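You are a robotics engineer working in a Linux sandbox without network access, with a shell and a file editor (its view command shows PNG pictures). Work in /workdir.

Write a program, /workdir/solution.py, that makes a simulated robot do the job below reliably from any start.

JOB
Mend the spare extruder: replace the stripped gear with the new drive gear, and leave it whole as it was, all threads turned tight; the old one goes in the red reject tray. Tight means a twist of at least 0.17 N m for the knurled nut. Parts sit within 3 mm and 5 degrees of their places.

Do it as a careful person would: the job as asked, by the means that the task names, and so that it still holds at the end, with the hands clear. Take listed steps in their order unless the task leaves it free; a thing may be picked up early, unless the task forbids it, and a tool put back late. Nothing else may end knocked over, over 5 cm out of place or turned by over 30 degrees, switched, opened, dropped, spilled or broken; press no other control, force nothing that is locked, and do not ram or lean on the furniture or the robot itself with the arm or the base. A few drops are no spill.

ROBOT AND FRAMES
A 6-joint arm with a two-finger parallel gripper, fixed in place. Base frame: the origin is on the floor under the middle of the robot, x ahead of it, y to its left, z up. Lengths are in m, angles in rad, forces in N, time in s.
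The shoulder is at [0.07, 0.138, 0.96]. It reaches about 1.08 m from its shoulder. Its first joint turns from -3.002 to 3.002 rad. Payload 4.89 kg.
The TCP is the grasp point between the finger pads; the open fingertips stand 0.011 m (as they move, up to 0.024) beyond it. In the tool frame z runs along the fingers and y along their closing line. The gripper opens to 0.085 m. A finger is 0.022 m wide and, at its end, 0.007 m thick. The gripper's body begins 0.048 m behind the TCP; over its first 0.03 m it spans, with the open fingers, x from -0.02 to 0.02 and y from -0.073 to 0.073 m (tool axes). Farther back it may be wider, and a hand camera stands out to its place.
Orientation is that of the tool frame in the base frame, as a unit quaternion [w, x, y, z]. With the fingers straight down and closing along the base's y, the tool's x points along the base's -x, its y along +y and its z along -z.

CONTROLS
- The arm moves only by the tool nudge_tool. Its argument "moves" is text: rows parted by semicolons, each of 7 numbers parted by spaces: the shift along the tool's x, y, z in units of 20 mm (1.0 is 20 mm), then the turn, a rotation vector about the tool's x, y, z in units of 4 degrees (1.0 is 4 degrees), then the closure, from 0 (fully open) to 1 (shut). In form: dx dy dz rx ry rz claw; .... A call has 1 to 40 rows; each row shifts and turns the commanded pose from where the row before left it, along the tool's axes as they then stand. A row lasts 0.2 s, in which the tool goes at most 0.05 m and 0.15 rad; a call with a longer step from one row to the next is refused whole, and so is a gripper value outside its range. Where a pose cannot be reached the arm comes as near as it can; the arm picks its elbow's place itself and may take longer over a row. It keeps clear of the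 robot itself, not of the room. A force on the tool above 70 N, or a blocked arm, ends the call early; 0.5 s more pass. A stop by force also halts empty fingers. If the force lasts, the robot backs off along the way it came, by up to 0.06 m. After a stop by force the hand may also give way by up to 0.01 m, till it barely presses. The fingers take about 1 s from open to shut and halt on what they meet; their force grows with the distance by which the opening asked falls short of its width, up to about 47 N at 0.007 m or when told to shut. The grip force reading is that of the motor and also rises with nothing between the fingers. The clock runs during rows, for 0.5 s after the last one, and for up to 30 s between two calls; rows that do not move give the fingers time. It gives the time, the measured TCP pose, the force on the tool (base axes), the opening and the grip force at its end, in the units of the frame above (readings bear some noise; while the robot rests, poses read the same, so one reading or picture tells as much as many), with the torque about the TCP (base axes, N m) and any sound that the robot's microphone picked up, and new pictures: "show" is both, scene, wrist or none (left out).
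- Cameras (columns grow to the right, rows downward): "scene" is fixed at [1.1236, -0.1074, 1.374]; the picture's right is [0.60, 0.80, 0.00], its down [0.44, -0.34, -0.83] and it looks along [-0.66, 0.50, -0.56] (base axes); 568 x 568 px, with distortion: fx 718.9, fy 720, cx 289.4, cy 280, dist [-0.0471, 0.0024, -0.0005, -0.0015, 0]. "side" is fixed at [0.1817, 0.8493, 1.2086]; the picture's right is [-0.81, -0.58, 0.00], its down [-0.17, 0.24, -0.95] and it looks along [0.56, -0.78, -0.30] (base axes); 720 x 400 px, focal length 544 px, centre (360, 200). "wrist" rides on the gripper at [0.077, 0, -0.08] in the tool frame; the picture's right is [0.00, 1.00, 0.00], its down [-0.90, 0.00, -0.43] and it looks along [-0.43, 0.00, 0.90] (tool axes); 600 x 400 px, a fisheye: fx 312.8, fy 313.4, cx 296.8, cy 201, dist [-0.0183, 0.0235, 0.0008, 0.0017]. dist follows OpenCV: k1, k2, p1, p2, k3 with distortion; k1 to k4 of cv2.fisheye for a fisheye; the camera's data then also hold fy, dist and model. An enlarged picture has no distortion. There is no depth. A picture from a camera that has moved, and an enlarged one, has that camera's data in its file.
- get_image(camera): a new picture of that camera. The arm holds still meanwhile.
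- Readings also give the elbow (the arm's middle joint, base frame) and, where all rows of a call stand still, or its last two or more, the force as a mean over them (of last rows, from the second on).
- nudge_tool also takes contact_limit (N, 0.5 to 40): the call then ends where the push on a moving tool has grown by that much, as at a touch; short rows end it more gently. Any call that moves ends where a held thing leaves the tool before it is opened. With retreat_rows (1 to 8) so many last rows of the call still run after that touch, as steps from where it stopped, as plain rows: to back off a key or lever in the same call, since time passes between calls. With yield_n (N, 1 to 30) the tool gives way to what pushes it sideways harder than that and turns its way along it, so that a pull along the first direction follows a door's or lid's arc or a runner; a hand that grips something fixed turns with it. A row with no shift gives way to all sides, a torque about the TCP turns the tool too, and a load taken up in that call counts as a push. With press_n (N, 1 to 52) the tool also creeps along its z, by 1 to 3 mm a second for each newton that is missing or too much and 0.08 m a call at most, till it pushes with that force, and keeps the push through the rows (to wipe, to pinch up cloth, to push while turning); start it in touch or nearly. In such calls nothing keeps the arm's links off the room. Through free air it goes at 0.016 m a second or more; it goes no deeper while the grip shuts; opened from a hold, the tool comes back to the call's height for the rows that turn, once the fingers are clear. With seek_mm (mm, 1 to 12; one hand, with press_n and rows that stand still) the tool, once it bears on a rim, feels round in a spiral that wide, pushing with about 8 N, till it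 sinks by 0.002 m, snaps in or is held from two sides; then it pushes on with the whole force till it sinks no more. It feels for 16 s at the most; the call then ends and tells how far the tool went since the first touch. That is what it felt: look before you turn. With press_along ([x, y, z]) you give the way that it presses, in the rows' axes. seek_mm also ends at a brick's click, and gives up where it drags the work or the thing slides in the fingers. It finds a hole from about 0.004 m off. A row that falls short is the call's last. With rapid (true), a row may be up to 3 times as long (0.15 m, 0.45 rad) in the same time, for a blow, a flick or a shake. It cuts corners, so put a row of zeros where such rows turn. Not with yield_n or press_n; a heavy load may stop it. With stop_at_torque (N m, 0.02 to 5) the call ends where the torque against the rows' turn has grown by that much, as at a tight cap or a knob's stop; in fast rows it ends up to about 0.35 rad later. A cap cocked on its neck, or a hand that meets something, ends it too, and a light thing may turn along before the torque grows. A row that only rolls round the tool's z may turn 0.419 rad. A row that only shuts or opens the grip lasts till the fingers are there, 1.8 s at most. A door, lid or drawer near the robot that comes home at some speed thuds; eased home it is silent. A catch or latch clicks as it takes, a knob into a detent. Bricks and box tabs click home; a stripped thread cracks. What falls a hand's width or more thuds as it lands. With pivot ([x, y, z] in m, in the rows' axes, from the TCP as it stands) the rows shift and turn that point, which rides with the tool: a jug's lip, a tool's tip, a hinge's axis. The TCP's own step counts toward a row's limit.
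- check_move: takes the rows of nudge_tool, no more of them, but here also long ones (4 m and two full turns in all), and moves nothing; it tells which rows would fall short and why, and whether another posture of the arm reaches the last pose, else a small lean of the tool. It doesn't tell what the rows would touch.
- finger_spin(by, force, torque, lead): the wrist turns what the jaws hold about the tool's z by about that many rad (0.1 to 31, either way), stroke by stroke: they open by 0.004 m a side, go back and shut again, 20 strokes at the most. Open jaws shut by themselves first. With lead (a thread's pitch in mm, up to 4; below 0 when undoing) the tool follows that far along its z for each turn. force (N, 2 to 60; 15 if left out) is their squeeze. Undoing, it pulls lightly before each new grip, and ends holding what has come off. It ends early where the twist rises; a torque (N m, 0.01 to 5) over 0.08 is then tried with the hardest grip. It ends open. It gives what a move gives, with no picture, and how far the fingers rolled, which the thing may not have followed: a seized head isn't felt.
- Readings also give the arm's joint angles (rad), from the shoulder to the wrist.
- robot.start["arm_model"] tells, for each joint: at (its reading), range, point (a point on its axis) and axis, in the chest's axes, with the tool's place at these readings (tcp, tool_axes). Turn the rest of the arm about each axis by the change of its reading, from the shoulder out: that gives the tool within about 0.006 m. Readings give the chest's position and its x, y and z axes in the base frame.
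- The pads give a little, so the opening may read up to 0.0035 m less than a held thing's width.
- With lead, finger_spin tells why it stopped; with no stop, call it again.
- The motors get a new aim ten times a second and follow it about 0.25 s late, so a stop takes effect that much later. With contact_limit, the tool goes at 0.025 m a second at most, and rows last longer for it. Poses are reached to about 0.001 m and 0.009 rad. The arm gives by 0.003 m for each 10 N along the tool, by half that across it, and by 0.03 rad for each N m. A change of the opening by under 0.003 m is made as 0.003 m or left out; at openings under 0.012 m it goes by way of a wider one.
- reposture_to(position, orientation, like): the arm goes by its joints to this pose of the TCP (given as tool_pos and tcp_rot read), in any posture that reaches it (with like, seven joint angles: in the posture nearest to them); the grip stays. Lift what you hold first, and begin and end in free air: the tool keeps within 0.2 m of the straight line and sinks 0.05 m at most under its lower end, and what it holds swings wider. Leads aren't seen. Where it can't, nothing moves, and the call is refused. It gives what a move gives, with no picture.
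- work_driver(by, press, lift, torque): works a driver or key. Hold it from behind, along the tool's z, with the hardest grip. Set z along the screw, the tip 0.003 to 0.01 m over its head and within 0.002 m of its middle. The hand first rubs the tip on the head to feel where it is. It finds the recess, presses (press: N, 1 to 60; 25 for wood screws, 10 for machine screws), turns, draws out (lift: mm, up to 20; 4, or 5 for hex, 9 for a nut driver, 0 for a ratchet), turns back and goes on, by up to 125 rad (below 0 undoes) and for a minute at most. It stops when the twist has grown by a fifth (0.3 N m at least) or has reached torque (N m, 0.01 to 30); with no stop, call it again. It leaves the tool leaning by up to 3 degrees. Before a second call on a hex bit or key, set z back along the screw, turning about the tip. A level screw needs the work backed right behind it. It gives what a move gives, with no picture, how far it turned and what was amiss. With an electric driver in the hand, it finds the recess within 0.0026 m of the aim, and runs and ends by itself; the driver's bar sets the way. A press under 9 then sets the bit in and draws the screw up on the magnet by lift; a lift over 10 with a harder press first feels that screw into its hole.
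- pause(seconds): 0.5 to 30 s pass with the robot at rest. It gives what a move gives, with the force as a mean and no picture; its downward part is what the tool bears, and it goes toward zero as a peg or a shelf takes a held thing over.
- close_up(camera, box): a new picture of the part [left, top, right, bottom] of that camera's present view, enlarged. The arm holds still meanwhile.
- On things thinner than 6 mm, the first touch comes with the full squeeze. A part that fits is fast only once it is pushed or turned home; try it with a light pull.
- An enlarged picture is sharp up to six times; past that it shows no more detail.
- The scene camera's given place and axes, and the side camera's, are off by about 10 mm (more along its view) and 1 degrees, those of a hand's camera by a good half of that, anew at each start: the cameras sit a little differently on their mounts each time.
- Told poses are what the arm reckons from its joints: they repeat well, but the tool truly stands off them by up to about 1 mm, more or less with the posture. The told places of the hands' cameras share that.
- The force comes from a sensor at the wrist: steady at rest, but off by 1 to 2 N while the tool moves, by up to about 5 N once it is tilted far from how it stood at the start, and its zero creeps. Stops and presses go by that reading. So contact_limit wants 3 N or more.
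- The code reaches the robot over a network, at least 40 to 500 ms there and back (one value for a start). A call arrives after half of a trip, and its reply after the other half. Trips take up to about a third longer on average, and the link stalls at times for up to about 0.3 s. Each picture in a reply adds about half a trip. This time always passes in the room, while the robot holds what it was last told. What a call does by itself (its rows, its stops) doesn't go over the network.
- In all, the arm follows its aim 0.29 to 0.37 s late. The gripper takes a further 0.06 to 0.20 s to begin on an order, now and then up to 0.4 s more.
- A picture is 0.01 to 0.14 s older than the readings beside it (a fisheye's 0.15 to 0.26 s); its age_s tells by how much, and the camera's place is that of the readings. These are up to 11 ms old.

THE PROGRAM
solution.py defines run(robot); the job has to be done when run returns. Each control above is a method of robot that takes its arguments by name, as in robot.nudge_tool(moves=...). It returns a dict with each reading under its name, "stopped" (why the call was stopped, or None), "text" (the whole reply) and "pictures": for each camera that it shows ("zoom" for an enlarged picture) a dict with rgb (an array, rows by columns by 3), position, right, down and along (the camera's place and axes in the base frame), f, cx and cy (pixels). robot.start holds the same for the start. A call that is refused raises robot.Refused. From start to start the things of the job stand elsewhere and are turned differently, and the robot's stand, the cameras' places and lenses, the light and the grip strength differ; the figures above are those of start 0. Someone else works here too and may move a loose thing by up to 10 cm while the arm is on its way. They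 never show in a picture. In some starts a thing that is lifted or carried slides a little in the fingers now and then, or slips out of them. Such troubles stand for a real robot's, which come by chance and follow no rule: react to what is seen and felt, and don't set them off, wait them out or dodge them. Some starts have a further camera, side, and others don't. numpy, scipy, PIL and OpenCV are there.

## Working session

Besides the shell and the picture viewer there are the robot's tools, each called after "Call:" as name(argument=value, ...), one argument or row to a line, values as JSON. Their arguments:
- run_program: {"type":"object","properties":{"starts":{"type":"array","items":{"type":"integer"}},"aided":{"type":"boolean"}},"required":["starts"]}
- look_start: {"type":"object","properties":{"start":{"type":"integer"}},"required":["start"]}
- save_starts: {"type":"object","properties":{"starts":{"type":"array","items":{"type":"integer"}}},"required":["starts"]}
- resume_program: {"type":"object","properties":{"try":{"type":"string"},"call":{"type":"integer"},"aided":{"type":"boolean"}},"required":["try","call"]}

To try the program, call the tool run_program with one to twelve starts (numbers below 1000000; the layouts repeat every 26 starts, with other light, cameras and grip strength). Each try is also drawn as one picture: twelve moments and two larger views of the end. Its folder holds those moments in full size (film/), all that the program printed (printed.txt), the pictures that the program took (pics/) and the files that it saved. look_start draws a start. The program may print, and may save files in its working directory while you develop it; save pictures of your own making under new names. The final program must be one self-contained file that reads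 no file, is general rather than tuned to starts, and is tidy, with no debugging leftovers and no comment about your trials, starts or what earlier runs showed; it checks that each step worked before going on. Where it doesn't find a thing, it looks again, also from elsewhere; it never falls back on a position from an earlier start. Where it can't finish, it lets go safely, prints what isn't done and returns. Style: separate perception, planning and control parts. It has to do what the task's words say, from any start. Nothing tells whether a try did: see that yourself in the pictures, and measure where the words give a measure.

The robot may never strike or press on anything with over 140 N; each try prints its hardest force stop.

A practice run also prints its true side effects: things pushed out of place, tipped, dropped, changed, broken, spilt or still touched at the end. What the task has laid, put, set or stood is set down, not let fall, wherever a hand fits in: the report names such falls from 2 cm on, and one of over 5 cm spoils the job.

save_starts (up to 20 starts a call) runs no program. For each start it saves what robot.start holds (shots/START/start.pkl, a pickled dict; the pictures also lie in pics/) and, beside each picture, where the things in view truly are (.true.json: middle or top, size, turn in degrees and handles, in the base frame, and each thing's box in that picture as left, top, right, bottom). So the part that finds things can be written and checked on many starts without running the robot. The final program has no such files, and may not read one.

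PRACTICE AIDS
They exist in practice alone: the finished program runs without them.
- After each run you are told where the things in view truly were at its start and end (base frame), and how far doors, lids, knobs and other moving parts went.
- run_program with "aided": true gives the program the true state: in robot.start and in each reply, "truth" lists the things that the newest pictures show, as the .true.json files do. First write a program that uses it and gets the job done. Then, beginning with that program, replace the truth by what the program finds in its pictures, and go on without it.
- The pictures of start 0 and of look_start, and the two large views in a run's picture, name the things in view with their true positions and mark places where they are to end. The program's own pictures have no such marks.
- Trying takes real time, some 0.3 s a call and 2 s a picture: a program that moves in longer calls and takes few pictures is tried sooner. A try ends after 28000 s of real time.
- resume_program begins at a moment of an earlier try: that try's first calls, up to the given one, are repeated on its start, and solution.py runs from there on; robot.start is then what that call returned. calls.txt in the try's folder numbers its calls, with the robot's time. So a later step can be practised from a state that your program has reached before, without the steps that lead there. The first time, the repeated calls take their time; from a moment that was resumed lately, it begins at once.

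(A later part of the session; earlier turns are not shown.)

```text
[31 47.3]     run 3  47.3 [0.7962, 0.241, 0.955] e [-0.4  0.4 -0.8] yaw 129.2 F [0.4, -0.3, 0.0] Tz 0.02 w 0.0 26.6  
[32 49.6]     run 22 {'contact_limit': 4} 49.6 [0.7965, 0.241, 0.9473] e [-0.1  0.4 23.5] yaw 129.2 F [-0.1, -0.2, 0.8] Tz 0.02 w 0.0 25.8 stopped in row 9: the force on the tool changed by as much as was asked; the commanded pose now lies on the row's line, as far along as the tool got 
[33 50.5]     run 1  50.5 [0.7963, 0.2412, 0.9672] e [-0.3  0.6 -0.1] yaw 129.2 F [0.1, 0.4, -0.3] Tz 0.01 w 0.0 26.6  
[33 50.5]   touched 7.49 [0.8337 0.1934 0.8201] 128.19 [ 0.26  0.3  -0.07] [ 7.1   0.98 -7.8 ] 
[33 50.5] == find the reject tray 
[34 52.5]     run 1  52.5 [0.7964, 0.2412, 0.9671] e [-0.2  0.6 -0.2] yaw 129.2 F [0.1, -0.2, -0.2] Tz 0.01 w 0.0849 0.1  
[35 55.2]     run 10  55.2 [0.6374, 0.3231, 0.964] e [-0.1  0.4 -0.6] yaw 129.2 F [0.0, -0.3, 0.4] Tz 0.02 w 0.0849 0.1  
[36 56.4]     run 3  56.4 [0.6375, 0.3222, 0.9652] e [ 0.  -0.5  0.6] yaw 129.2 F [-0.4, 0.1, 0.5] Tz 0.01 w 0.0849 0.1  
[38 63.3]     run 30  63.3 [0.6373, 0.3227, 0.9649] e [-0.2 -0.   0.3] yaw -30.9 F [-0.6, 0.3, -0.3] Tz 0.01 w 0.0849 0.0  
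[39 63.3]   find reject tray [0.637 0.323 0.832] [0.6397 0.3222 0.8197] tilt 1.4 0.66 true-seen [0.5 0.  0.5] tilt 0 yaw -45.0
[39 63.3] == find the new drive gear 
[40 67.2]     run 14  67.2 [0.8957, 0.3021, 0.8921] e [-0.1 -0.6 -0.1] yaw -30.9 F [0.3, -0.3, 0.0] Tz 0.01 w 0.0849 0.1  
[42 70.0]     run 10  70.0 [0.8959, 0.303, 0.8922] e [0.1 0.3 0. ] yaw -90.6 F [-0.7, -0.5, -0.3] Tz 0.01 w 0.0849 0.1  
[43 70.0]   find new drive gear [0.896 0.303 0.83 ] [0.8972 0.3109 0.8201] tilt 0.6 0.63 true-seen [-0.2  0.2 -0.4] tilt 0 yaw -180.0
[43 70.0] == dump 
[43 70.0] slide would be None 
[43 70.0] gear grasp 0.018000000000000002 0.00 lean 1 yaw 0 
[44 74.9]     run 16  74.9 [0.8358, 0.2812, 1.1002] e [0.4 0.4 0.1] yaw 11.1 F [0.0, -0.2, -0.3] Tz 0.02 w 0.0849 0.2  
The extruder is mended.

start 3: the program ran to its end; ended at 90 s after 45 calls; force stops 0; side effects: none; picture: runs/023_start3/film.png
truly, at the start (base frame, m): spare extruder middle [0.883, 0.164, 0.868], turned -51.0 degrees; motor pinion middle [0.863, 0.195, 0.889], turned -33.0 degrees; new drive gear middle [0.852, 0.335, 0.83], turned 42.0 degrees; gear cover middle [0.885, 0.166, 0.91], turned -51.0 degrees; knurled nut middle [0.848, 0.213, 0.916], turned -51.0 degrees; knurled nut middle [0.923, 0.12, 0.916], turned -51.0 degrees; stripped gear middle [0.885, 0.166, 0.89], turned -51.0 degrees; red reject tray top [0.711, 0.322, 0.824], turned -45.0 degrees
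truly, at the end (base frame, m): spare extruder middle [0.883, 0.164, 0.868], turned -51.0 degrees; motor pinion middle [0.863, 0.195, 0.889], turned -33.0 degrees; new drive gear middle [0.852, 0.335, 0.83], turned 42.0 degrees; gear cover middle [0.885, 0.166, 0.91], turned -51.0 degrees; knurled nut middle [0.848, 0.213, 0.916], turned -51.0 degrees; knurled nut middle [0.923, 0.12, 0.916], turned -51.0 degrees; stripped gear middle [0.885, 0.166, 0.89], turned -51.0 degrees; red reject tray top [0.711, 0.322, 0.824], turned -45.0 degrees; parts board middle [0.809, 0.421, 0.829], turned -45.0 degrees; red reject tray middle [0.711, 0.322, 0.832], turned -45.0 degrees; spray bottle trigger middle [0.808, 0.596, 1.0], turned to -0.0 degrees (shut 0.0, open 20.0); alcohol spray bottle middle [0.834, 0.58, 0.932], turned -31.0 degrees; dryer plug middle [0.992, 0.505, 0.867], turned -45.0 degrees; printer plug middle [1.073, 0.423, 0.867], turned -45.0 degrees; lamp plug middle [1.155, 0.342, 0.867], turned -45.0 degrees; failed print middle [1.011, 0.686, 1.11], turned 111.0 degrees
truly, parts that move: lamp head turns from 0 (shut) to 60 (open) degrees: -0 at the start, -0 to -0 on the way, -0 at the end; spray bottle trigger turns from 0 (shut) to 20 (open) degrees: -0 at the start, -0 to -0 on the way, -0 at the end
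1646, 0.9846] e [ 0.1 -0.1  0.3] yaw 127.0 F [-0.1, 0.6, 0.0] Tz 0.01 w 0.0851 0.0  
[28 47.3]   calibrated [0.8778 0.176  0.8298] 128.59 [-0.24 -0.22 -0.15] [0.42 8.   3.81] [0.54, 0.51, 0.5, 0.49] 
[29 50.1]     run 1  50.1 [0.884, 0.1646, 0.9846] e [-0.  -0.1  0.3] yaw 127.0 F [-0.1, 0.4, 0.3] Tz 0.01 w 0.0 30.5  
[30 51.9]     run 5  51.9 [0.8399, 0.2228, 0.9722] e [-0.4 -0.1 -0.8] yaw 127.0 F [0.1, 0.0, 0.3] Tz 0.01 w 0.0 31.6  
[31 53.4]     run 3  53.4 [0.8414, 0.2232, 0.9734] e [1.1 0.3 0.4] yaw 127.0 F [0.1, -0.1, 0.0] Tz 0.02 w 0.0 31.7  
[32 58.3]     run 22 {'contact_limit': 4} 58.3 [0.8407, 0.2232, 0.9471] e [0.4 0.3 6.1] yaw 127.0 F [-0.3, -0.3, 1.0] Tz 0.02 w 0.0 31.5 stopped in row 21: the force on the tool changed by as much as was asked; the commanded pose now lies on the row's line, as far along as the tool got 
[33 59.4]     run 1  59.4 [0.8404, 0.2231, 0.9669] e [ 0.1  0.2 -0.2] yaw 127.0 F [0.1, 0.6, -0.1] Tz -0.01 w 0.0 31.5  
[33 59.4]   touched -9.88 [0.8776 0.1759 0.8199] 128.84 [-0.09 -0.11 -0.4 ] [ 0.16  4.34 12.89] 
[33 59.4] == find the reject tray 
[34 61.7]     run 1  61.7 [0.8405, 0.223, 0.9671] e [ 0.2  0.1 -0. ] yaw 127.0 F [0.3, -0.5, -0.5] Tz 0.0 w 0.0851 0.0  
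[35 64.8]     run 11  64.8 [0.7102, 0.3219, 0.9143] e [ 0.  -0.3 -0.1] yaw 107.2 F [0.1, 0.0, 0.4] Tz 0.0 w 0.0851 0.0  
[37 73.8]     run 38  73.8 [0.71, 0.3223, 0.9142] e [-0.2  0.1 -0.2] yaw -72.8 F [-0.2, 0.1, 0.2] Tz 0.02 w 0.0851 0.0  
[38 73.8]   find reject tray [0.71  0.322 0.832] [0.7107 0.3218 0.8195] tilt 0.3 0.72 true-seen [0.4 0.2 0.7] tilt 0 yaw -45.0
[38 73.8] == find the new drive gear 
[39 76.8]     run 7  76.8 [0.8489, 0.3291, 0.8919] e [ 0.6 -0.5 -0.1] yaw -73.2 F [0.0, -0.1, 0.1] Tz 0.0 w 0.0851 0.0  
[40 78.3]     run 3  78.3 [0.8478, 0.3296, 0.892] e [-0.5 -0.   0. ] yaw -72.8 F [0.0, 0.1, 0.4] Tz 0.01 w 0.0851 0.1  
[42 81.6]     run 10  81.6 [0.8484, 0.3295, 0.8919] e [ 0.1 -0.1 -0.1] yaw -132.7 F [0.0, 0.6, 0.3] Tz 0.03 w 0.0851 0.0  
[43 81.6]   find new drive gear [0.848 0.33  0.83 ] [0.8523 0.3344 0.8201] tilt 0.4 0.62 true-seen [-0.2  0.6 -0.4] tilt 0 yaw 42.0
[43 81.6] == dump 
[43 81.6] slide would be None 
[43 81.6] gear grasp 0.018000000000000002 0.00 lean 0 yaw -0 
[44 88.0]     run 21  88.0 [0.8218, 0.3185, 1.0991] e [ 1.1  0.4 -0.8] yaw 13.2 F [0.2, -0.3, 0.0] Tz -0.01 w 0.0851 0.0  
[45 89.4]     run 3  89.4 [0.8204, 0.318, 1.1001] e [-0.3 -0.1  0.2] yaw 13.7 F [0.0, 0.5, -0.1] Tz -0.01 w 0.0851 0.0  
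The extruder is mended.

start 4: the program ran to its end; ended at 78 s after 40 calls; force stops 0; side effects: none; picture: runs/023_start4/film.png
truly, at the start (base frame, m): spare extruder middle [0.793, 0.301, 0.868], turned -34.0 degrees; motor pinion middle [0.765, 0.324, 0.889], turned -16.0 degrees; new drive gear middle [0.603, 0.446, 0.841], turned 51.0 degrees; gear cover middle [0.795, 0.304, 0.91], turned -34.0 degrees; knurled nut middle [0.745, 0.338, 0.916], turned -34.0 degrees; knurled nut middle [0.844, 0.27, 0.916], turned -34.0 degrees; stripped gear middle [0.795, 0.304, 0.89], turned -34.0 degrees; red reject tray top [0.569, 0.322, 0.824], turned -45.0 degrees; spray bottle trigger middle [0.667, 0.596, 1.0], turned to -0.0 degrees (shut 0.0, open 20.0)
truly, at the end (base frame, m): spare extruder middle [0.793, 0.301, 0.868], turned -34.0 degrees; motor pinion middle [0.765, 0.324, 0.889], turned -16.0 degrees; new drive gear middle [0.603, 0.446, 0.841], turned 51.0 degrees; gear cover middle [0.795, 0.304, 0.91], turned -34.0 degrees; knurled nut middle [0.745, 0.338, 0.916], turned -34.0 degrees; knurled nut middle [0.844, 0.27, 0.916], turned -34.0 degrees; stripped gear middle [0.795, 0.304, 0.89], turned -34.0 degrees; red reject tray top [0.569, 0.322, 0.824], turned -45.0 degrees; spray bottle trigger middle [0.667, 0.596, 1.0], turned to -0.0 degrees (shut 0.0, open 20.0); alcohol spray bottle middle [0.693, 0.58, 0.932], turned -31.0 degrees; parts board middle [0.633, 0.455, 0.829], turned -55.0 degrees; red reject tray middle [0.569, 0.322, 0.832], turned -45.0 degrees; sponge middle [0.601, 0.651, 0.836]; dryer plug middle [0.851, 0.504, 0.867], turned -45.0 degrees; failed print middle [0.87, 0.686, 1.11],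 turned 111.0 degrees; filament curl middle [0.707, 0.672, 0.827], turned 35.0 degrees
truly, parts that move: spray bottle trigger turns from 0 (shut) to 20 (open) degrees: -0 at the start, -0 to -0 on the way, -0 at the end; lamp head turns from 0 (shut) to 60 (open) degrees: -0 at the start, -0 to -0 on the way, -0 at the end
] e [ 0.4  0.1 -0.1] yaw 57.4 F [0.0, -0.2, -0.3] Tz 0.0 w 0.0852 0.0  
[23 38.6]     run 13  38.6 [0.7923, 0.3013, 0.9821] e [0.2 0.7 0.2] yaw 137.7 F [0.1, 0.1, -0.2] Tz 0.01 w 0.0852 0.1  
[24 39.9]     run 3  39.9 [0.7917, 0.3006, 0.9822] e [-0.4  0.   0.3] yaw 137.7 F [-0.1, -0.1, -0.4] Tz 0.01 w 0.0852 0.1  
[25 39.9]   calibrated [0.7829 0.3095 0.8194] 146.88 [ 0.32  0.18 -0.82] [3.3  3.56 1.69] [0.51, 0.47, 0.44, 0.52] 
[26 42.6]     run 1  42.6 [0.7922, 0.3004, 0.9818] e [ 0.1 -0.2 -0.1] yaw 137.7 F [-0.3, -0.5, -0.2] Tz 0.0 w 0.0 36.4  
[27 44.3]     run 5  44.3 [0.7325, 0.3419, 0.9627] e [-0.1 -0.4  0.1] yaw 137.7 F [0.5, -0.5, 0.3] Tz 0.0 w 0.0 35.7  
[28 47.6]     run 22 {'contact_limit': 4} 47.6 [0.7326, 0.3423, 0.9457] e [-0.  -0.  15.1] yaw 137.7 F [-0.2, -0.3, 0.8] Tz 0.01 w 0.0 36.1 stopped in row 14: the force on the tool changed by as much as was asked; the commanded pose now lies on the row's line, as far along as the tool got 
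[29 48.5]     run 1  48.5 [0.7326, 0.3424, 0.9655] e [-0.   0.1 -0.2] yaw 137.7 F [-0.2, -0.3, -0.6] Tz 0.0 w 0.0 36.1  
[29 48.5]   touched -0.87 [0.783  0.3096 0.8185] 146.71 [ 0.38  0.09 -0.7 ] [3.54 3.53 2.5 ] 
[29 48.5] == find the reject tray 
[30 50.7]     run 1  50.7 [0.7326, 0.3424, 0.9658] e [-0.   0.1  0.1] yaw 137.7 F [0.2, -0.3, -0.5] Tz 0.0 w 0.0852 0.0  
[31 53.4]     run 10  53.4 [0.5664, 0.3173, 0.9634] e [-0.4  0.4  0.4] yaw 137.1 F [-0.1, -0.3, 0.4] Tz 0.01 w 0.0852 0.1  
[32 54.7]     run 3  54.7 [0.5663, 0.3173, 0.9634] e [-0.5  0.4  0.4] yaw 137.9 F [0.1, -0.2, 0.1] Tz 0.01 w 0.0852 0.1  
[34 62.3]     run 33  62.3 [0.5664, 0.3172, 0.963] e [-0.4  0.3 -0. ] yaw -22.6 F [0.3, -0.3, 0.2] Tz 0.01 w 0.0852 0.0  
[35 62.3]   find reject tray [0.567 0.317 0.83 ] [0.5678 0.3211 0.8184] tilt 0.3 0.70 true-seen [1.2 0.8 1.9] tilt 0 yaw -45.0
[35 62.3] == find the new drive gear 
[36 65.2]     run 8  65.2 [0.6018, 0.4441, 0.8903] e [ 0.3 -0.1 -0.3] yaw -22.6 F [0.4, -0.9, 0.3] Tz 0.01 w 0.0852 0.0  
[38 68.1]     run 10  68.1 [0.6019, 0.4441, 0.8904] e [ 0.4 -0.1 -0.2] yaw -82.3 F [0.3, -0.1, 0.1] Tz 0.0 w 0.0852 0.0  
[39 68.1]   find new drive gear [0.601 0.444 0.829] [0.6036 0.4464 0.8298] tilt 3.9 0.46 true-seen [-0.3  0.2  0.9] tilt 3 yaw 51.0
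[39 68.1] == dump 
[39 68.1] slide would be None 
[39 68.1] gear grasp 0.018000000000000002 0.00 lean 4 yaw -0 
[40 78.1]     run 16  78.1 [0.6016, 0.4442, 1.099] e [0.1 0.  0.5] yaw 28.4 F [0.1, -0.2, -0.2] Tz -0.02 w 0.0852 0.1  
The extruder is mended.

start 5: the program ran to its end; ended at 99 s after 51 calls; force stops 0; side effects: none; picture: runs/023_start5/film.png
truly, at the start (base frame, m): spare extruder middle [0.763, 0.195, 0.868], turned -20.0 degrees; motor pinion middle [0.73, 0.211, 0.889], turned -2.0 degrees; new drive gear middle [0.722, 0.505, 0.841], turned -78.0 degrees; gear cover middle [0.764, 0.198, 0.91], turned -20.0 degrees; knurled nut middle [0.707, 0.219, 0.916], turned -20.0 degrees; knurled nut middle [0.82, 0.177, 0.916], turned -20.0 degrees; stripped gear middle [0.764, 0.198, 0.89], turned -20.0 degrees; red reject tray top [0.498, 0.393, 0.824], turned -45.0 degrees
truly, at the end (base frame, m): spare extruder middle [0.763, 0.195, 0.868], turned -20.0 degrees; motor pinion middle [0.73, 0.211, 0.889], turned -2.0 degrees; new drive gear middle [0.722, 0.505, 0.841], turned -78.0 degrees; gear cover middle [0.764, 0.198, 0.91], turned -20.0 degrees; knurled nut middle [0.707, 0.219, 0.916], turned -20.0 degrees; knurled nut middle [0.82, 0.177, 0.916], turned -20.0 degrees; stripped gear middle [0.764, 0.198, 0.89], turned -20.0 degrees; red reject tray top [0.498, 0.393, 0.824], turned -45.0 degrees; spray bottle trigger middle [0.596, 0.667, 1.0], turned to -0.0 degrees (shut 0.0, open 20.0); dryer plug middle [0.78, 0.575, 0.867], turned -45.0 degrees; alcohol spray bottle middle [0.622, 0.651, 0.932], turned -31.0 degrees; printer plug middle [0.861, 0.494, 0.867], turned -45.0 degrees; failed print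 middle [0.799, 0.757, 1.11], turned 111.0 degrees; parts board middle [0.705, 0.477, 0.829], turned -56.0 degrees; empty spool middle [0.947, 0.707, 1.132], turned 155.0 degrees; lamp plug middle [0.942, 0.413, 0.867], turned -45.0 degrees
truly, parts that move: lamp head turns from 0 (shut) to 60 (open) degrees: -0 at the start, -0 to -0 on the way, -0 at the end; lamp neck turns from 0 (shut) to 50 (open) degrees: -0.1 at the start, -0.1 to -0.1 on the way, -0.1 at the end; spray bottle trigger turns from 0 (shut) to 20 (open) degrees: -0 at the start, -0 to -0 on the way, -0 at the end
1] e [-0.3  0.1  0.1] yaw 130.1 F [-0.2, 0.4, -0.9] Tz -0.03 w 0.0 32.3  
[31 52.9]   touched -1.27 [0.7638 0.1983 0.8198] 159.91 [ 0.15 -0.03  0.12] [-0.37 -2.02  0.4 ] 
[31 52.9] == find the reject tray 
[32 55.2]     run 1  55.2 [0.7072, 0.2192, 0.9668] e [-0.3  0.2 -0.2] yaw 130.1 F [0.2, 0.4, -1.1] Tz -0.03 w 0.0851 0.1  
[33 59.0]     run 15  59.0 [0.5471, 0.4047, 0.964] e [ 0.5  0.3 -0.3] yaw 110.0 F [0.4, 0.3, -0.5] Tz -0.01 w 0.0851 0.0  
[35 62.9]     run 13  62.9 [0.5473, 0.4047, 0.9642] e [ 0.7  0.3 -0.1] yaw 30.1 F [-0.5, 0.0, -0.3] Tz -0.03 w 0.0851 0.0  
[36 64.2]     run 3  64.2 [0.5463, 0.4038, 0.9642] e [-0.3 -0.6 -0.1] yaw 30.1 F [-0.2, 0.3, -0.3] Tz 0.0 w 0.0851 0.2  
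[37 64.2]   find reject tray [0.547 0.404 0.832] [0.5376 0.4168 0.8085] tilt 2.3 0.03 true-seen [-40.  -24.    3.8] tilt None yaw -45.0
[38 68.1]     run 12  68.1 [0.4943, 0.3944, 0.9645] e [-0.2  0.3  0.2] yaw -10.2 F [-0.2, 0.3, -0.4] Tz 0.02 w 0.0851 0.0  
[39 69.4]     run 3  69.4 [0.4948, 0.3937, 0.9645] e [ 0.3 -0.4  0.2] yaw -10.1 F [-0.7, 0.4, -0.6] Tz 0.0 w 0.0851 0.0  
[41 72.9]     run 12  72.9 [0.4951, 0.3939, 0.9648] e [ 0.6 -0.2  0.5] yaw -89.8 F [-0.3, -0.2, -0.1] Tz -0.02 w 0.0851 0.0  
[42 74.3]     run 3  74.3 [0.4952, 0.394, 0.9636] e [ 0.7 -0.1 -0.7] yaw -89.7 F [0.0, -0.5, -0.5] Tz -0.02 w 0.0851 0.1  
[43 74.3]   find reject tray [0.495 0.394 0.832] [0.4981 0.3932 0.8203] tilt 0.4 0.72 true-seen [-0.2 -0.2 -0. ] tilt 0 yaw -45.0
[43 74.3] == find the new drive gear 
[44 77.9]     run 11  77.9 [0.7122, 0.4994, 0.89] e [-0.6 -0.8 -0.5] yaw -109.8 F [-0.1, -0.2, -0.4] Tz 0.01 w 0.0851 0.1  
[45 79.2]     run 3  79.2 [0.7131, 0.4998, 0.8909] e [ 0.3 -0.4  0.4] yaw -110.4 F [-0.1, -0.1, -0.4] Tz 0.01 w 0.0851 0.1  
[47 86.4]     run 30  86.4 [0.723, 0.5082, 0.8917] e [ 0.   0.2 -0.2] yaw 30.3 F [0.0, -0.1, -0.3] Tz -0.01 w 0.0851 0.0  
[48 87.8]     run 3  87.8 [0.723, 0.5083, 0.8917] e [ 0.   0.3 -0.2] yaw 29.7 F [0.4, 0.6, -0.7] Tz 0.01 w 0.0851 0.0  
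[49 87.8]   find new drive gear [0.723 0.508 0.83 ] [0.7213 0.5047 0.8308] tilt 3.5 0.50 true-seen [ 0.3 -0.2 -0.1] tilt 3 yaw -78.0
[49 87.8] == dump 
[49 87.8] slide would be None 
[49 87.8] gear grasp 0.018000000000000002 0.00 lean 4 yaw 45 
[50 97.2]     run 9  97.2 [0.7146, 0.5012, 1.0988] e [-0.6 -0.8 -1. ] yaw 28.7 F [0.0, 0.0, -0.8] Tz 0.0 w 0.0851 0.1  
[51 98.6]     run 3  98.6 [0.7153, 0.5016, 1.1004] e [ 0.1 -0.4  0.6] yaw 28.2 F [-0.3, -0.1, 0.1] Tz -0.01 w 0.0851 0.1  
The extruder is mended.

start 6: the program ran to its end; ended at 78 s after 42 calls; force stops 0; side effects: none; picture: runs/023_start6/film.png
truly, at the start (base frame, m): spare extruder middle [0.738, 0.403, 0.868], turned -37.0 degrees; motor pinion middle [0.712, 0.428, 0.889], turned -19.0 degrees; new drive gear middle [0.641, 0.306, 0.83], turned -48.0 degrees; gear cover middle [0.74, 0.406, 0.91], turned -37.0 degrees; knurled nut middle [0.693, 0.442, 0.916], turned -37.0 degrees; knurled nut middle [0.788, 0.37, 0.916], turned -37.0 degrees; stripped gear middle [0.74, 0.406, 0.89], turned -37.0 degrees; red reject tray top [0.528, 0.377, 0.824], turned -45.0 degrees
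truly, at the end (base frame, m): spare extruder middle [0.738, 0.403, 0.868], turned -37.0 degrees; motor pinion middle [0.712, 0.428, 0.889], turned -19.0 degrees; new drive gear middle [0.641, 0.306, 0.83], turned -48.0 degrees; gear cover middle [0.74, 0.406, 0.91], turned -37.0 degrees; knurled nut middle [0.693, 0.442, 0.916], turned -37.0 degrees; knurled nut middle [0.788, 0.37, 0.916], turned -37.0 degrees; stripped gear middle [0.74, 0.406, 0.89], turned -37.0 degrees; red reject tray top [0.528, 0.377, 0.824], turned -45.0 degrees; red reject tray middle [0.528, 0.377, 0.832], turned -45.0 degrees; parts board middle [0.597, 0.492, 0.829], turned -45.0 degrees; printer plug middle [0.861, 0.494, 0.867], turned -45.0 degrees; dryer plug middle [0.78, 0.575, 0.867], turned -45.0 degrees; spray bottle trigger middle [0.596, 0.667, 1.0], turned to -0.0 degrees (shut 0.0, open 20.0); lamp plug middle [0.942, 0.413, 0.867], turned -45.0 degrees; alcohol spray bottle middle [0.622, 0.651, 0.932], turned -31.0 degrees; lamp head middle [1.028, 0.166, 0.977], turned to -0.0 degrees (shut 0.0, open 60.0)
truly, parts that move: lamp head turns from 0 (shut) to 60 (open) degrees: -0 at the start, -0 to -0 on the way, -0 at the end; lamp neck turns from 0 (shut) to 50 (open) degrees: -0.1 at the start, -0.1 to -0.1 on the way, -0.1 at the end; spray bottle trigger turns from 0 (shut) to 20 (open) degrees: -0 at the start, -0 to -0 on the way, -0 at the end
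43] e [0.7 0.1 0. ] yaw 145.9 F [-0.2, 0.2, 0.7] Tz -0.02 w 0.0852 0.0  
[25 41.3]   calibrated [0.7408 0.4059 0.8178] 142.51 [-0.5   0.4  -0.09] [-1.61 -0.61 -0.29] [0.67, 0.72, 0.75, 0.73] 
[26 44.0]     run 1  44.0 [0.7426, 0.4036, 0.9742] e [ 0.6  0.2 -0.1] yaw 145.9 F [-0.2, 0.4, 0.8] Tz -0.02 w 0.0 24.1  
[27 45.8]     run 5  45.8 [0.6937, 0.442, 0.9614] e [ 0.5 -0.4  0.4] yaw 145.9 F [0.3, -0.4, 0.4] Tz 0.0 w 0.0 24.6  
[28 47.2]     run 3  47.2 [0.693, 0.4428, 0.9604] e [-0.2  0.4 -0.6] yaw 145.9 F [0.0, -0.4, 0.4] Tz 0.0 w 0.0 24.5  
[29 50.4]     run 22 {'contact_limit': 4} 50.4 [0.6923, 0.4426, 0.947] e [-0.9  0.2 18. ] yaw 145.9 F [0.1, 0.3, 0.6] Tz 0.0 w 0.0 24.2 stopped in row 13: the force on the tool changed by as much as was asked; the commanded pose now lies on the row's line, as far along as the tool got 
[30 51.3]     run 1  51.3 [0.6926, 0.4426, 0.9672] e [-0.6  0.2  0.2] yaw 145.9 F [-0.2, 0.2, -0.5] Tz -0.03 w 0.0 23.4  
[30 51.3]   touched 1.96 [0.7408 0.4059 0.8198] 142.52 [-0.5   0.41 -0.1 ] [-1.63  0.22 -2.05] 
[30 51.3] == find the reject tray 
[31 53.5]     run 1  53.5 [0.6927, 0.4426, 0.9671] e [-0.5  0.2  0.1] yaw 145.9 F [-0.5, 0.4, -0.6] Tz -0.03 w 0.0852 0.1  
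[32 56.3]     run 10  56.3 [0.5257, 0.3771, 0.9636] e [-0.  -0.  -0.7] yaw 145.8 F [-0.2, 0.1, 0.7] Tz 0.0 w 0.0852 0.1  
[33 57.7]     run 3  57.7 [0.5257, 0.3771, 0.9646] e [-0.  -0.   0.3] yaw 145.9 F [0.1, 0.0, 0.2] Tz 0.0 w 0.0852 0.1  
[35 64.8]     run 30  64.8 [0.5262, 0.377, 0.9647] e [ 0.5 -0.1  0.4] yaw -14.1 F [-0.2, 0.2, 0.4] Tz 0.01 w 0.0852 0.1  
[36 64.8]   find reject tray [0.526 0.377 0.832] [0.5282 0.377  0.8197] tilt 0.3 0.72 true-seen [-0.1 -0.   0.5] tilt 0 yaw -45.0
[36 64.8] == find the new drive gear 
[37 67.7]     run 8  67.7 [0.6453, 0.3045, 0.8918] e [-0.4  0.4 -0.1] yaw -14.1 F [0.0, 0.9, 0.7] Tz 0.0 w 0.0852 0.0  
[39 71.6]     run 14  71.6 [0.6457, 0.3039, 0.8912] e [-0.  -0.2 -0.7] yaw -74.0 F [-0.4, 0.1, 0.5] Tz 0.02 w 0.0852 0.0  
[40 71.6]   find new drive gear [0.646 0.304 0.83 ] [0.6415 0.3064 0.8201] tilt 0.3 0.64 true-seen [-0.5 -0.3 -0.4] tilt 0 yaw -48.0
[40 71.6] == dump 
[40 71.6] slide would be None 
[40 71.6] gear grasp 0.018000000000000002 0.08 lean 10 yaw 0 
[41 76.7]     run 14  76.7 [0.6457, 0.304, 1.1001] e [-0.  -0.1  0.3] yaw 15.4 F [0.0, 0.4, 0.1] Tz -0.02 w 0.0852 0.0  
[42 78.0]     run 3  78.0 [0.6457, 0.3038, 1.1001] e [-0.  -0.3  0.3] yaw 15.9 F [0.2, 0.2, -0.3] Tz -0.01 w 0.0852 0.0  
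The extruder is mended.

start 7: the program ran to its end; ended at 101 s after 53 calls; force stops 0; side effects: none; picture: runs/023_start7/film.png
truly, at the start (base frame, m): spare extruder middle [0.925, 0.097, 0.868], turned -15.0 degrees; motor pinion middle [0.891, 0.11, 0.889], turned 3.0 degrees; new drive gear middle [0.811, 0.211, 0.831], turned -140.0 degrees; gear cover middle [0.926, 0.1, 0.91], turned -15.0 degrees; knurled nut middle [0.868, 0.116, 0.916], turned -15.0 degrees; knurled nut middle [0.984, 0.085, 0.916], turned -15.0 degrees; stripped gear middle [0.926, 0.1, 0.89], turned -15.0 degrees; red reject tray top [0.64, 0.251, 0.824], turned -45.0 degrees; red reject tray middle [0.64, 0.251, 0.832], turned -45.0 degrees
truly, at the end (base frame, m): spare extruder middle [0.925, 0.097, 0.868], turned -15.0 degrees; motor pinion middle [0.891, 0.11, 0.889], turned 3.0 degrees; new drive gear middle [0.811, 0.211, 0.831], turned -140.0 degrees; gear cover middle [0.926, 0.1, 0.91], turned -15.0 degrees; knurled nut middle [0.868, 0.116, 0.916], turned -15.0 degrees; knurled nut middle [0.984, 0.085, 0.916], turned -15.0 degrees; stripped gear middle [0.926, 0.1, 0.89], turned -15.0 degrees; red reject tray top [0.64, 0.251, 0.824], turned -45.0 degrees; parts board middle [0.739, 0.35, 0.829], turned -45.0 degrees; printer plug middle [1.003, 0.352, 0.867], turned -45.0 degrees; red reject tray middle [0.64, 0.251, 0.832], turned -45.0 degrees; dryer plug middle [0.921, 0.433, 0.867], turned -45.0 degrees; spray bottle trigger middle [0.737, 0.525, 1.0], turned to -0.0 degrees (shut 0.0, open 20.0); lamp plug middle [1.084, 0.271, 0.867], turned -45.0 degrees; alcohol spray bottle middle [0.764, 0.509, 0.932], turned -31.0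 degrees; lamp head middle [1.169, 0.024, 0.977], turned to -0.0 degrees (shut 0.0, open 60.0)
truly, parts that move: lamp head turns from 0 (shut) to 60 (open) degrees: -0 at the start, -0 to -0 on the way, -0 at the end; lamp neck turns from 0 (shut) to 50 (open) degrees: -0.1 at the start, -0.1 to -0.1 on the way, -0.1 at the end; spray bottle trigger turns from 0 (shut) to 20 (open) degrees: -0 at the start, -0 to -0 on the way, -0 at the end
2.8 F [0.3, 0.0, -0.4] Tz -0.02 w 0.0 31.6  
[33 58.2]   touched -1.92 [0.9259 0.1005 0.8199] 164.72 [-0.1  -0.26 -0.25] [-2.08  3.16  3.63] 
[33 58.2] == find the reject tray 
[34 60.5]     run 1  60.5 [0.8684, 0.117, 0.9666] e [ 0.3  0.7 -0.5] yaw 122.8 F [-0.2, -0.1, -0.1] Tz -0.02 w 0.0851 0.1  
[35 64.0]     run 13  64.0 [0.6674, 0.2537, 0.9613] e [-0.2 -0.3 -0.2] yaw 122.8 F [-1.6, -0.6, 0.3] Tz 0.01 w 0.0851 0.0  
[37 70.7]     run 27  70.7 [0.6672, 0.2534, 0.9609] e [-0.4 -0.6 -0.6] yaw 3.2 F [-1.5, -0.7, 0.1] Tz 0.02 w 0.0851 0.1  
[38 72.2]     run 3  72.2 [0.6672, 0.2534, 0.9609] e [-0.4 -0.6 -0.6] yaw 2.6 F [-1.2, -0.7, -0.2] Tz 0.03 w 0.0851 0.1  
[39 72.2]   find reject tray [0.693 0.265 0.832] [0.6813 0.2516 0.8094] tilt 0.2 0.01 true-seen [-41.3  -0.6   2.9] tilt None yaw -45.0
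[40 75.0]     run 6  75.0 [0.6358, 0.2522, 0.9652] e [-0.2 -0.1  0.8] yaw -17.0 F [0.1, -0.3, -0.5] Tz -0.01 w 0.0851 0.0  
[41 76.4]     run 3  76.4 [0.636, 0.2523, 0.9642] e [ 0.   0.  -0.2] yaw -17.0 F [-0.1, -0.3, 0.3] Tz 0.01 w 0.0851 0.2  
[43 83.8]     run 30  83.8 [0.6363, 0.2525, 0.9644] e [ 0.3  0.2 -0. ] yaw 142.4 F [-0.2, -0.4, 0.3] Tz -0.01 w 0.0851 0.2  
[44 85.2]     run 3  85.2 [0.6363, 0.2525, 0.9644] e [ 0.3  0.2 -0. ] yaw 143.0 F [0.0, -0.4, 0.1] Tz -0.02 w 0.0851 0.0  
[45 85.2]   find reject tray [0.636 0.252 0.832] [0.6399 0.2512 0.8198] tilt 0.1 0.72 true-seen [ 0.1 -0.2  0.5] tilt 0 yaw -45.0
[45 85.2] == find the new drive gear 
[46 88.5]     run 9  88.5 [0.8121, 0.2055, 0.891] e [-0.6 -0.9 -1. ] yaw 143.0 F [-0.1, -0.5, 0.1] Tz 0.0 w 0.0851 0.1  
[47 89.9]     run 3  89.9 [0.8131, 0.2071, 0.8927] e [0.4 0.7 0.7] yaw 143.0 F [-0.2, -0.6, 0.1] Tz -0.02 w 0.0851 0.0  
[49 93.2]     run 10  93.2 [0.8122, 0.206, 0.8916] e [-0.5 -0.4 -0.4] yaw 82.7 F [0.2, 0.0, 0.0] Tz -0.01 w 0.0851 0.1  
[50 94.7]     run 3  94.7 [0.8132, 0.2068, 0.8917] e [ 0.5  0.4 -0.3] yaw 82.8 F [0.0, 0.0, 0.0] Tz -0.01 w 0.0851 0.1  
[51 94.7]   find new drive gear [0.813 0.206 0.83 ] [0.8112 0.2118 0.8202] tilt 0.4 0.63 true-seen [-0.2 -0.8  0.5] tilt 0 yaw -140.0
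[51 94.7] == dump 
[51 94.7] slide would be [-0.05270236 -0.01573089  0.        ] 
[51 94.7] gear grasp 0.018000000000000002 0.00 lean 0 yaw -0 
[52 99.3]     run 12  99.3 [0.8117, 0.2055, 1.0999] e [-1.  -0.9  0. ] yaw 5.6 F [0.1, 0.3, -0.1] Tz -0.03 w 0.0851 0.0  
[53 100.7]     run 3  100.7 [0.8127, 0.2064, 1.0995] e [ 0.   0.  -0.4] yaw 5.2 F [-0.1, 0.0, -0.1] Tz -0.02 w 0.0851 0.1  
The extruder is mended.

start 8: the program ran to its end; ended at 83 s after 43 calls; force stops 0; side effects: none; picture: runs/023_start8/film.png
truly, at the start (base frame, m): spare extruder middle [0.844, 0.267, 0.868], turned -62.0 degrees; motor pinion middle [0.83, 0.3, 0.889], turned -44.0 degrees; new drive gear middle [0.665, 0.345, 0.83], turned -131.0 degrees; gear cover middle [0.847, 0.268, 0.91], turned -62.0 degrees; knurled nut middle [0.818, 0.321, 0.916], turned -62.0 degrees; knurled nut middle [0.876, 0.216, 0.916], turned -62.0 degrees; stripped gear middle [0.847, 0.268, 0.89], turned -62.0 degrees; red reject tray top [0.569, 0.393, 0.824], turned -45.0 degrees; red reject tray middle [0.569, 0.393, 0.832], turned -45.0 degrees
truly, at the end (base frame, m): spare extruder middle [0.844, 0.267, 0.868], turned -62.0 degrees; motor pinion middle [0.83, 0.3, 0.889], turned -44.0 degrees; new drive gear middle [0.665, 0.345, 0.83], turned -131.0 degrees; gear cover middle [0.847, 0.268, 0.91], turned -62.0 degrees; knurled nut middle [0.818, 0.321, 0.916], turned -62.0 degrees; knurled nut middle [0.876, 0.216, 0.916], turned -62.0 degrees; stripped gear middle [0.847, 0.268, 0.89], turned -62.0 degrees; red reject tray top [0.569, 0.393, 0.824], turned -45.0 degrees; red reject tray middle [0.569, 0.393, 0.832], turned -45.0 degrees; parts board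 middle [0.668, 0.492, 0.829], turned -45.0 degrees; spray bottle trigger middle [0.666, 0.667, 1.0], turned to -0.0 degrees (shut 0.0, open 20.0); alcohol spray bottle middle [0.693, 0.651, 0.932], turned -31.0 degrees; dryer plug middle [0.85, 0.575, 0.867], turned -45.0 degrees; printer plug middle [0.932, 0.494, 0.867], turned -45.0 degrees; lamp plug middle [1.013, 0.413, 0.867], turned -45.0 degrees
truly, parts that move: lamp head turns from 0 (shut) to 60 (open) degrees: -0 at the start, -0 to -0 on the way, -0 at the end; lamp neck turns from 0 (shut) to 50 (open) degrees: -0.1 at the start, -0.1 to -0.1 on the way, -0.1 at the end; lamp switch turns from -12 (shut) to 12 (open) degrees: -12 at the start, -12 to -12 on the way, -12 at the end; spray bottle trigger turns from 0 (shut) to 20 (open) degrees: -0 at the start, -0 to -0 on the way, -0 at the end
6, 0.9778] e [ 1.  -0.3  0.3] yaw 134.6 F [0.4, -0.6, 0.1] Tz -0.01 w 0.085 0.1  
[26 45.2]     run 3  45.2 [0.8442, 0.2708, 0.9775] e [-0.4 -0.1  0. ] yaw 134.6 F [0.4, -1.1, -0.3] Tz -0.02 w 0.085 0.2  
[27 45.2]   calibrated [0.8465 0.2686 0.8179] 118.08 [-0.24 -0.57  0.62] [-1.22 -1.5  -0.71] [0.59, 0.63, 0.69, 0.63] 
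[28 48.1]     run 1  48.1 [0.8442, 0.2707, 0.9774] e [-0.4 -0.2 -0.1] yaw 134.6 F [-0.1, -0.9, -0.2] Tz -0.02 w 0.0 34.3  
[29 49.7]     run 4  49.7 [0.8179, 0.3219, 0.9611] e [-0.3  0.4  0. ] yaw 134.6 F [0.7, -1.0, 0.2] Tz -0.01 w 0.0 34.7  
[30 53.0]     run 22 {'contact_limit': 4} 53.0 [0.8179, 0.3217, 0.9466] e [-0.3  0.2 17.5] yaw 134.6 F [0.7, -1.2, 0.9] Tz 0.0 w 0.0 35.8 stopped in row 13: the force on the tool changed by as much as was asked; the commanded pose now lies on the row's line, as far along as the tool got 
[31 54.0]     run 1  54.0 [0.8182, 0.3217, 0.9663] e [-0.   0.2 -0.3] yaw 134.6 F [0.3, -0.6, -0.5] Tz -0.01 w 0.0 34.0  
[31 54.0]   touched 1.53 [0.8465 0.2686 0.8194] 118.08 [-0.24 -0.57  0.62] [-1.21 -0.84 -2.1 ] 
[31 54.0] == find the reject tray 
[32 56.3]     run 1  56.3 [0.8182, 0.3217, 0.9665] e [-0.   0.2 -0.1] yaw 134.9 F [0.1, -0.8, -0.3] Tz 0.0 w 0.085 0.1  
[33 60.0]     run 14  60.0 [0.5652, 0.3936, 0.9134] e [-0.1  0.3 -0.5] yaw 134.9 F [0.4, -0.7, 0.7] Tz 0.01 w 0.085 0.1  
[35 67.5]     run 31  67.5 [0.5652, 0.3931, 0.9637] e [-0.1 -0.2 -0.2] yaw -5.3 F [0.4, -0.8, 0.4] Tz 0.0 w 0.085 0.1  
[36 67.5]   find reject tray [0.565 0.393 0.831] [0.5683 0.3929 0.8194] tilt 0.1 0.69 true-seen [0.7 0.1 0.8] tilt 0 yaw -45.0
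[36 67.5] == find the new drive gear 
[37 70.8]     run 9  70.8 [0.6674, 0.3418, 0.8913] e [-0.1  0.5 -0.2] yaw -5.3 F [0.5, -0.7, 0.3] Tz 0.01 w 0.085 0.1  
[39 74.7]     run 14  74.7 [0.6672, 0.3417, 0.8908] e [-0.3  0.4 -0.7] yaw -65.3 F [0.0, -0.4, 0.0] Tz 0.0 w 0.085 0.1  
[40 76.1]     run 3  76.1 [0.6681, 0.3406, 0.8917] e [ 0.6 -0.7  0.2] yaw -65.3 F [0.4, -0.4, 0.3] Tz 0.01 w 0.085 0.0  
[41 76.1]   find new drive gear [0.667 0.341 0.83 ] [0.6648 0.3449 0.8204] tilt 0.6 0.59 true-seen [ 0.1  0.2 -0.7] tilt 0 yaw -131.0
[41 76.1] == dump 
[41 76.1] slide would be None 
[41 76.1] gear grasp 0.055 0.06 lean 10 yaw 0 
[42 81.4]     run 15  81.4 [0.6665, 0.3413, 1.0992] e [-1.   0.  -0.2] yaw 18.4 F [0.4, -1.0, -0.1] Tz -0.02 w 0.085 0.0  
[43 82.8]     run 3  82.8 [0.6672, 0.3421, 1.0991] e [-0.3  0.8 -0.3] yaw 18.4 F [0.4, -0.7, -0.2] Tz -0.01 w 0.085 0.2  
The extruder is mended.

start 10: the program ran to its end; ended at 87 s after 43 calls; force stops 0; side effects: none; picture: runs/023_start10/film.png
truly, at the start (base frame, m): spare extruder middle [0.871, 0.299, 0.868], turned -46.0 degrees; motor pinion middle [0.849, 0.328, 0.889], turned -28.0 degrees; new drive gear middle [0.998, 0.346, 0.83], turned 143.0 degrees; gear cover middle [0.874, 0.302, 0.91], turned -46.0 degrees; knurled nut middle [0.832, 0.345, 0.916], turned -46.0 degrees; knurled nut middle [0.915, 0.259, 0.916], turned -46.0 degrees; stripped gear middle [0.874, 0.302, 0.89], turned -46.0 degrees; red reject tray top [0.711, 0.392, 0.824], turned -45.0 degrees; red reject tray middle [0.711, 0.392, 0.832], turned -45.0 degrees
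truly, at the end (base frame, m): spare extruder middle [0.871, 0.299, 0.868], turned -46.0 degrees; motor pinion middle [0.849, 0.328, 0.889], turned -28.0 degrees; new drive gear middle [0.998, 0.346, 0.83], turned 143.0 degrees; gear cover middle [0.874, 0.302, 0.91], turned -46.0 degrees; knurled nut middle [0.832, 0.345, 0.916], turned -46.0 degrees; knurled nut middle [0.915, 0.259, 0.916], turned -46.0 degrees; stripped gear middle [0.874, 0.302, 0.89], turned -46.0 degrees; red reject tray top [0.711, 0.392, 0.824], turned -45.0 degrees; red reject tray middle [0.711, 0.392, 0.832], turned -45.0 degrees; parts board middle [0.81, 0.491, 0.829], turned -45.0 degrees; printer plug middle [1.073, 0.494, 0.867], turned -45.0 degrees; spray bottle trigger middle [0.808, 0.666, 1.0], turned to -0.0 degrees (shut 0.0, open 20.0); dryer plug middle [0.992, 0.575, 0.867], turned -45.0 degrees; lamp plug middle [1.155, 0.412, 0.867], turned -45.0 degrees; alcohol spray bottle middle [0.834, 0.651, 0.932], turned -31.0 degrees; lamp head middle [1.24, 0.166, 0.977], turned to -0.0 degrees (shut 0.0, open 60.0)
truly, parts that move: lamp head turns from 0 (shut) to 60 (open) degrees: -0 at the start, -0 to -0 on the way, -0 at the end; spray bottle trigger turns from 0 (shut) to 20 (open) degrees: -0 at the start, -0 to -0 on the way, -0 at the end
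Tz -0.02 w 0.0 34.2  
[26 43.8]     run 5  43.8 [0.8305, 0.3442, 0.9619] e [-0.3 -0.2 -0.1] yaw 136.3 F [0.5, -0.2, -0.2] Tz 0.0 w 0.0 33.6  
[27 45.1]     run 3  45.1 [0.8306, 0.3441, 0.9618] e [-0.2 -0.3 -0.2] yaw 136.8 F [-0.2, 0.0, 0.2] Tz 0.0 w 0.0 34.2  
[28 48.6]     run 22 {'contact_limit': 4} 48.6 [0.8308, 0.3441, 0.9459] e [ 0.  -0.3 15.9] yaw 136.8 F [0.2, 0.1, 0.5] Tz 0.01 w 0.0 32.0 stopped in row 14: the force on the tool changed by as much as was asked; the commanded pose now lies on the row's line, as far along as the tool got 
[29 49.6]     run 1  49.6 [0.8305, 0.3443, 0.9655] e [-0.3 -0.1 -0.4] yaw 136.8 F [-0.6, 0.2, -0.3] Tz 0.01 w 0.0 33.8  
[29 49.6]   touched -0.08 [0.873  0.3017 0.8187] 134.64 [ 0.1  -0.55 -0.98] [ 3.27 -1.62 -0.71] 
[29 49.6] == find the reject tray 
[30 51.8]     run 1  51.8 [0.8305, 0.3443, 0.9656] e [-0.3 -0.1 -0.3] yaw 136.8 F [-0.5, 0.1, -0.6] Tz -0.01 w 0.0848 0.1  
[31 54.0]     run 7  54.0 [0.7093, 0.3892, 0.9631] e [ 0.3 -0.3 -0.1] yaw 136.3 F [0.2, 0.2, -0.6] Tz 0.0 w 0.0848 0.0  
[33 61.5]     run 32  61.5 [0.7102, 0.3897, 0.9633] e [1.2 0.2 0.1] yaw -23.5 F [-0.2, 0.2, -0.5] Tz 0.01 w 0.0848 0.1  
[34 62.9]     run 3  62.9 [0.7088, 0.3894, 0.9632] e [-0.2 -0.1 -0. ] yaw -23.5 F [-0.2, 0.0, 0.2] Tz -0.01 w 0.0848 0.1  
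[35 62.9]   find reject tray [0.709 0.389 0.83 ] [0.7097 0.3925 0.8189] tilt 0.3 0.69 true-seen [ 1.4 -0.5  1.4] tilt 0 yaw -45.0
[35 62.9] == find the new drive gear 
[36 69.0]     run 23  69.0 [0.9693, 0.3361, 0.8854] e [0.2 1.  0.4] yaw -123.1 F [0.9, 0.9, -0.5] Tz -0.03 w 0.0848 0.1  
[37 70.3]     run 3  70.3 [0.9688, 0.3351, 0.8849] e [-0.3 -0.  -0.1] yaw -123.6 F [0.7, 1.6, -0.4] Tz -0.09 w 0.0848 0.0  
[39 77.8]     run 27  77.8 [0.9694, 0.3352, 0.8847] e [ 0.3  0.1 -0.3] yaw 16.6 F [1.0, 1.3, -0.6] Tz -0.05 w 0.0848 0.1  
[40 79.1]     run 3  79.1 [0.9693, 0.3352, 0.8849] e [ 0.2  0.1 -0.1] yaw 16.6 F [1.2, 1.5, -0.6] Tz -0.07 w 0.0848 0.1  
[41 79.1]   find new drive gear [0.994 0.344 0.829] [0.9979 0.3467 0.819 ] tilt 0.2 0.57 true-seen [ 0.1 -0.7  0.7] tilt 0 yaw 143.0
[41 79.1] == dump 
[41 79.1] slide would be [-0.01971768  0.00334861  0.        ] 
[41 79.1] gear grasp 0.018000000000000002 0.20 lean 30 yaw -15 
[42 85.4]     run 14  85.4 [0.8355, 0.2874, 1.0986] e [ 0.3  1.7 -0.1] yaw 12.3 F [0.2, -0.3, -0.5] Tz 0.01 w 0.0848 0.0  
[43 86.8]     run 3  86.8 [0.8348, 0.2854, 1.0997] e [-0.4 -0.3  1. ] yaw 12.3 F [0.9, 0.9, -0.6] Tz -0.01 w 0.0848 0.0  
The extruder is mended.

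start 11: the program ran to its end; ended at 84 s after 44 calls; force stops 0; side effects: none; picture: runs/023_start11/film.png
truly, at the start (base frame, m): spare extruder middle [0.847, 0.166, 0.868], turned -40.0 degrees; motor pinion middle [0.822, 0.192, 0.889], turned -22.0 degrees; new drive gear middle [0.797, 0.322, 0.839], turned 128.0 degrees; gear cover middle [0.849, 0.168, 0.91], turned -40.0 degrees; knurled nut middle [0.803, 0.207, 0.916], turned -40.0 degrees; knurled nut middle [0.895, 0.13, 0.916], turned -40.0 degrees; stripped gear middle [0.849, 0.168, 0.89], turned -40.0 degrees; red reject tray top [0.605, 0.286, 0.824], turned -45.0 degrees; red reject tray middle [0.605, 0.286, 0.832], turned -45.0 degrees
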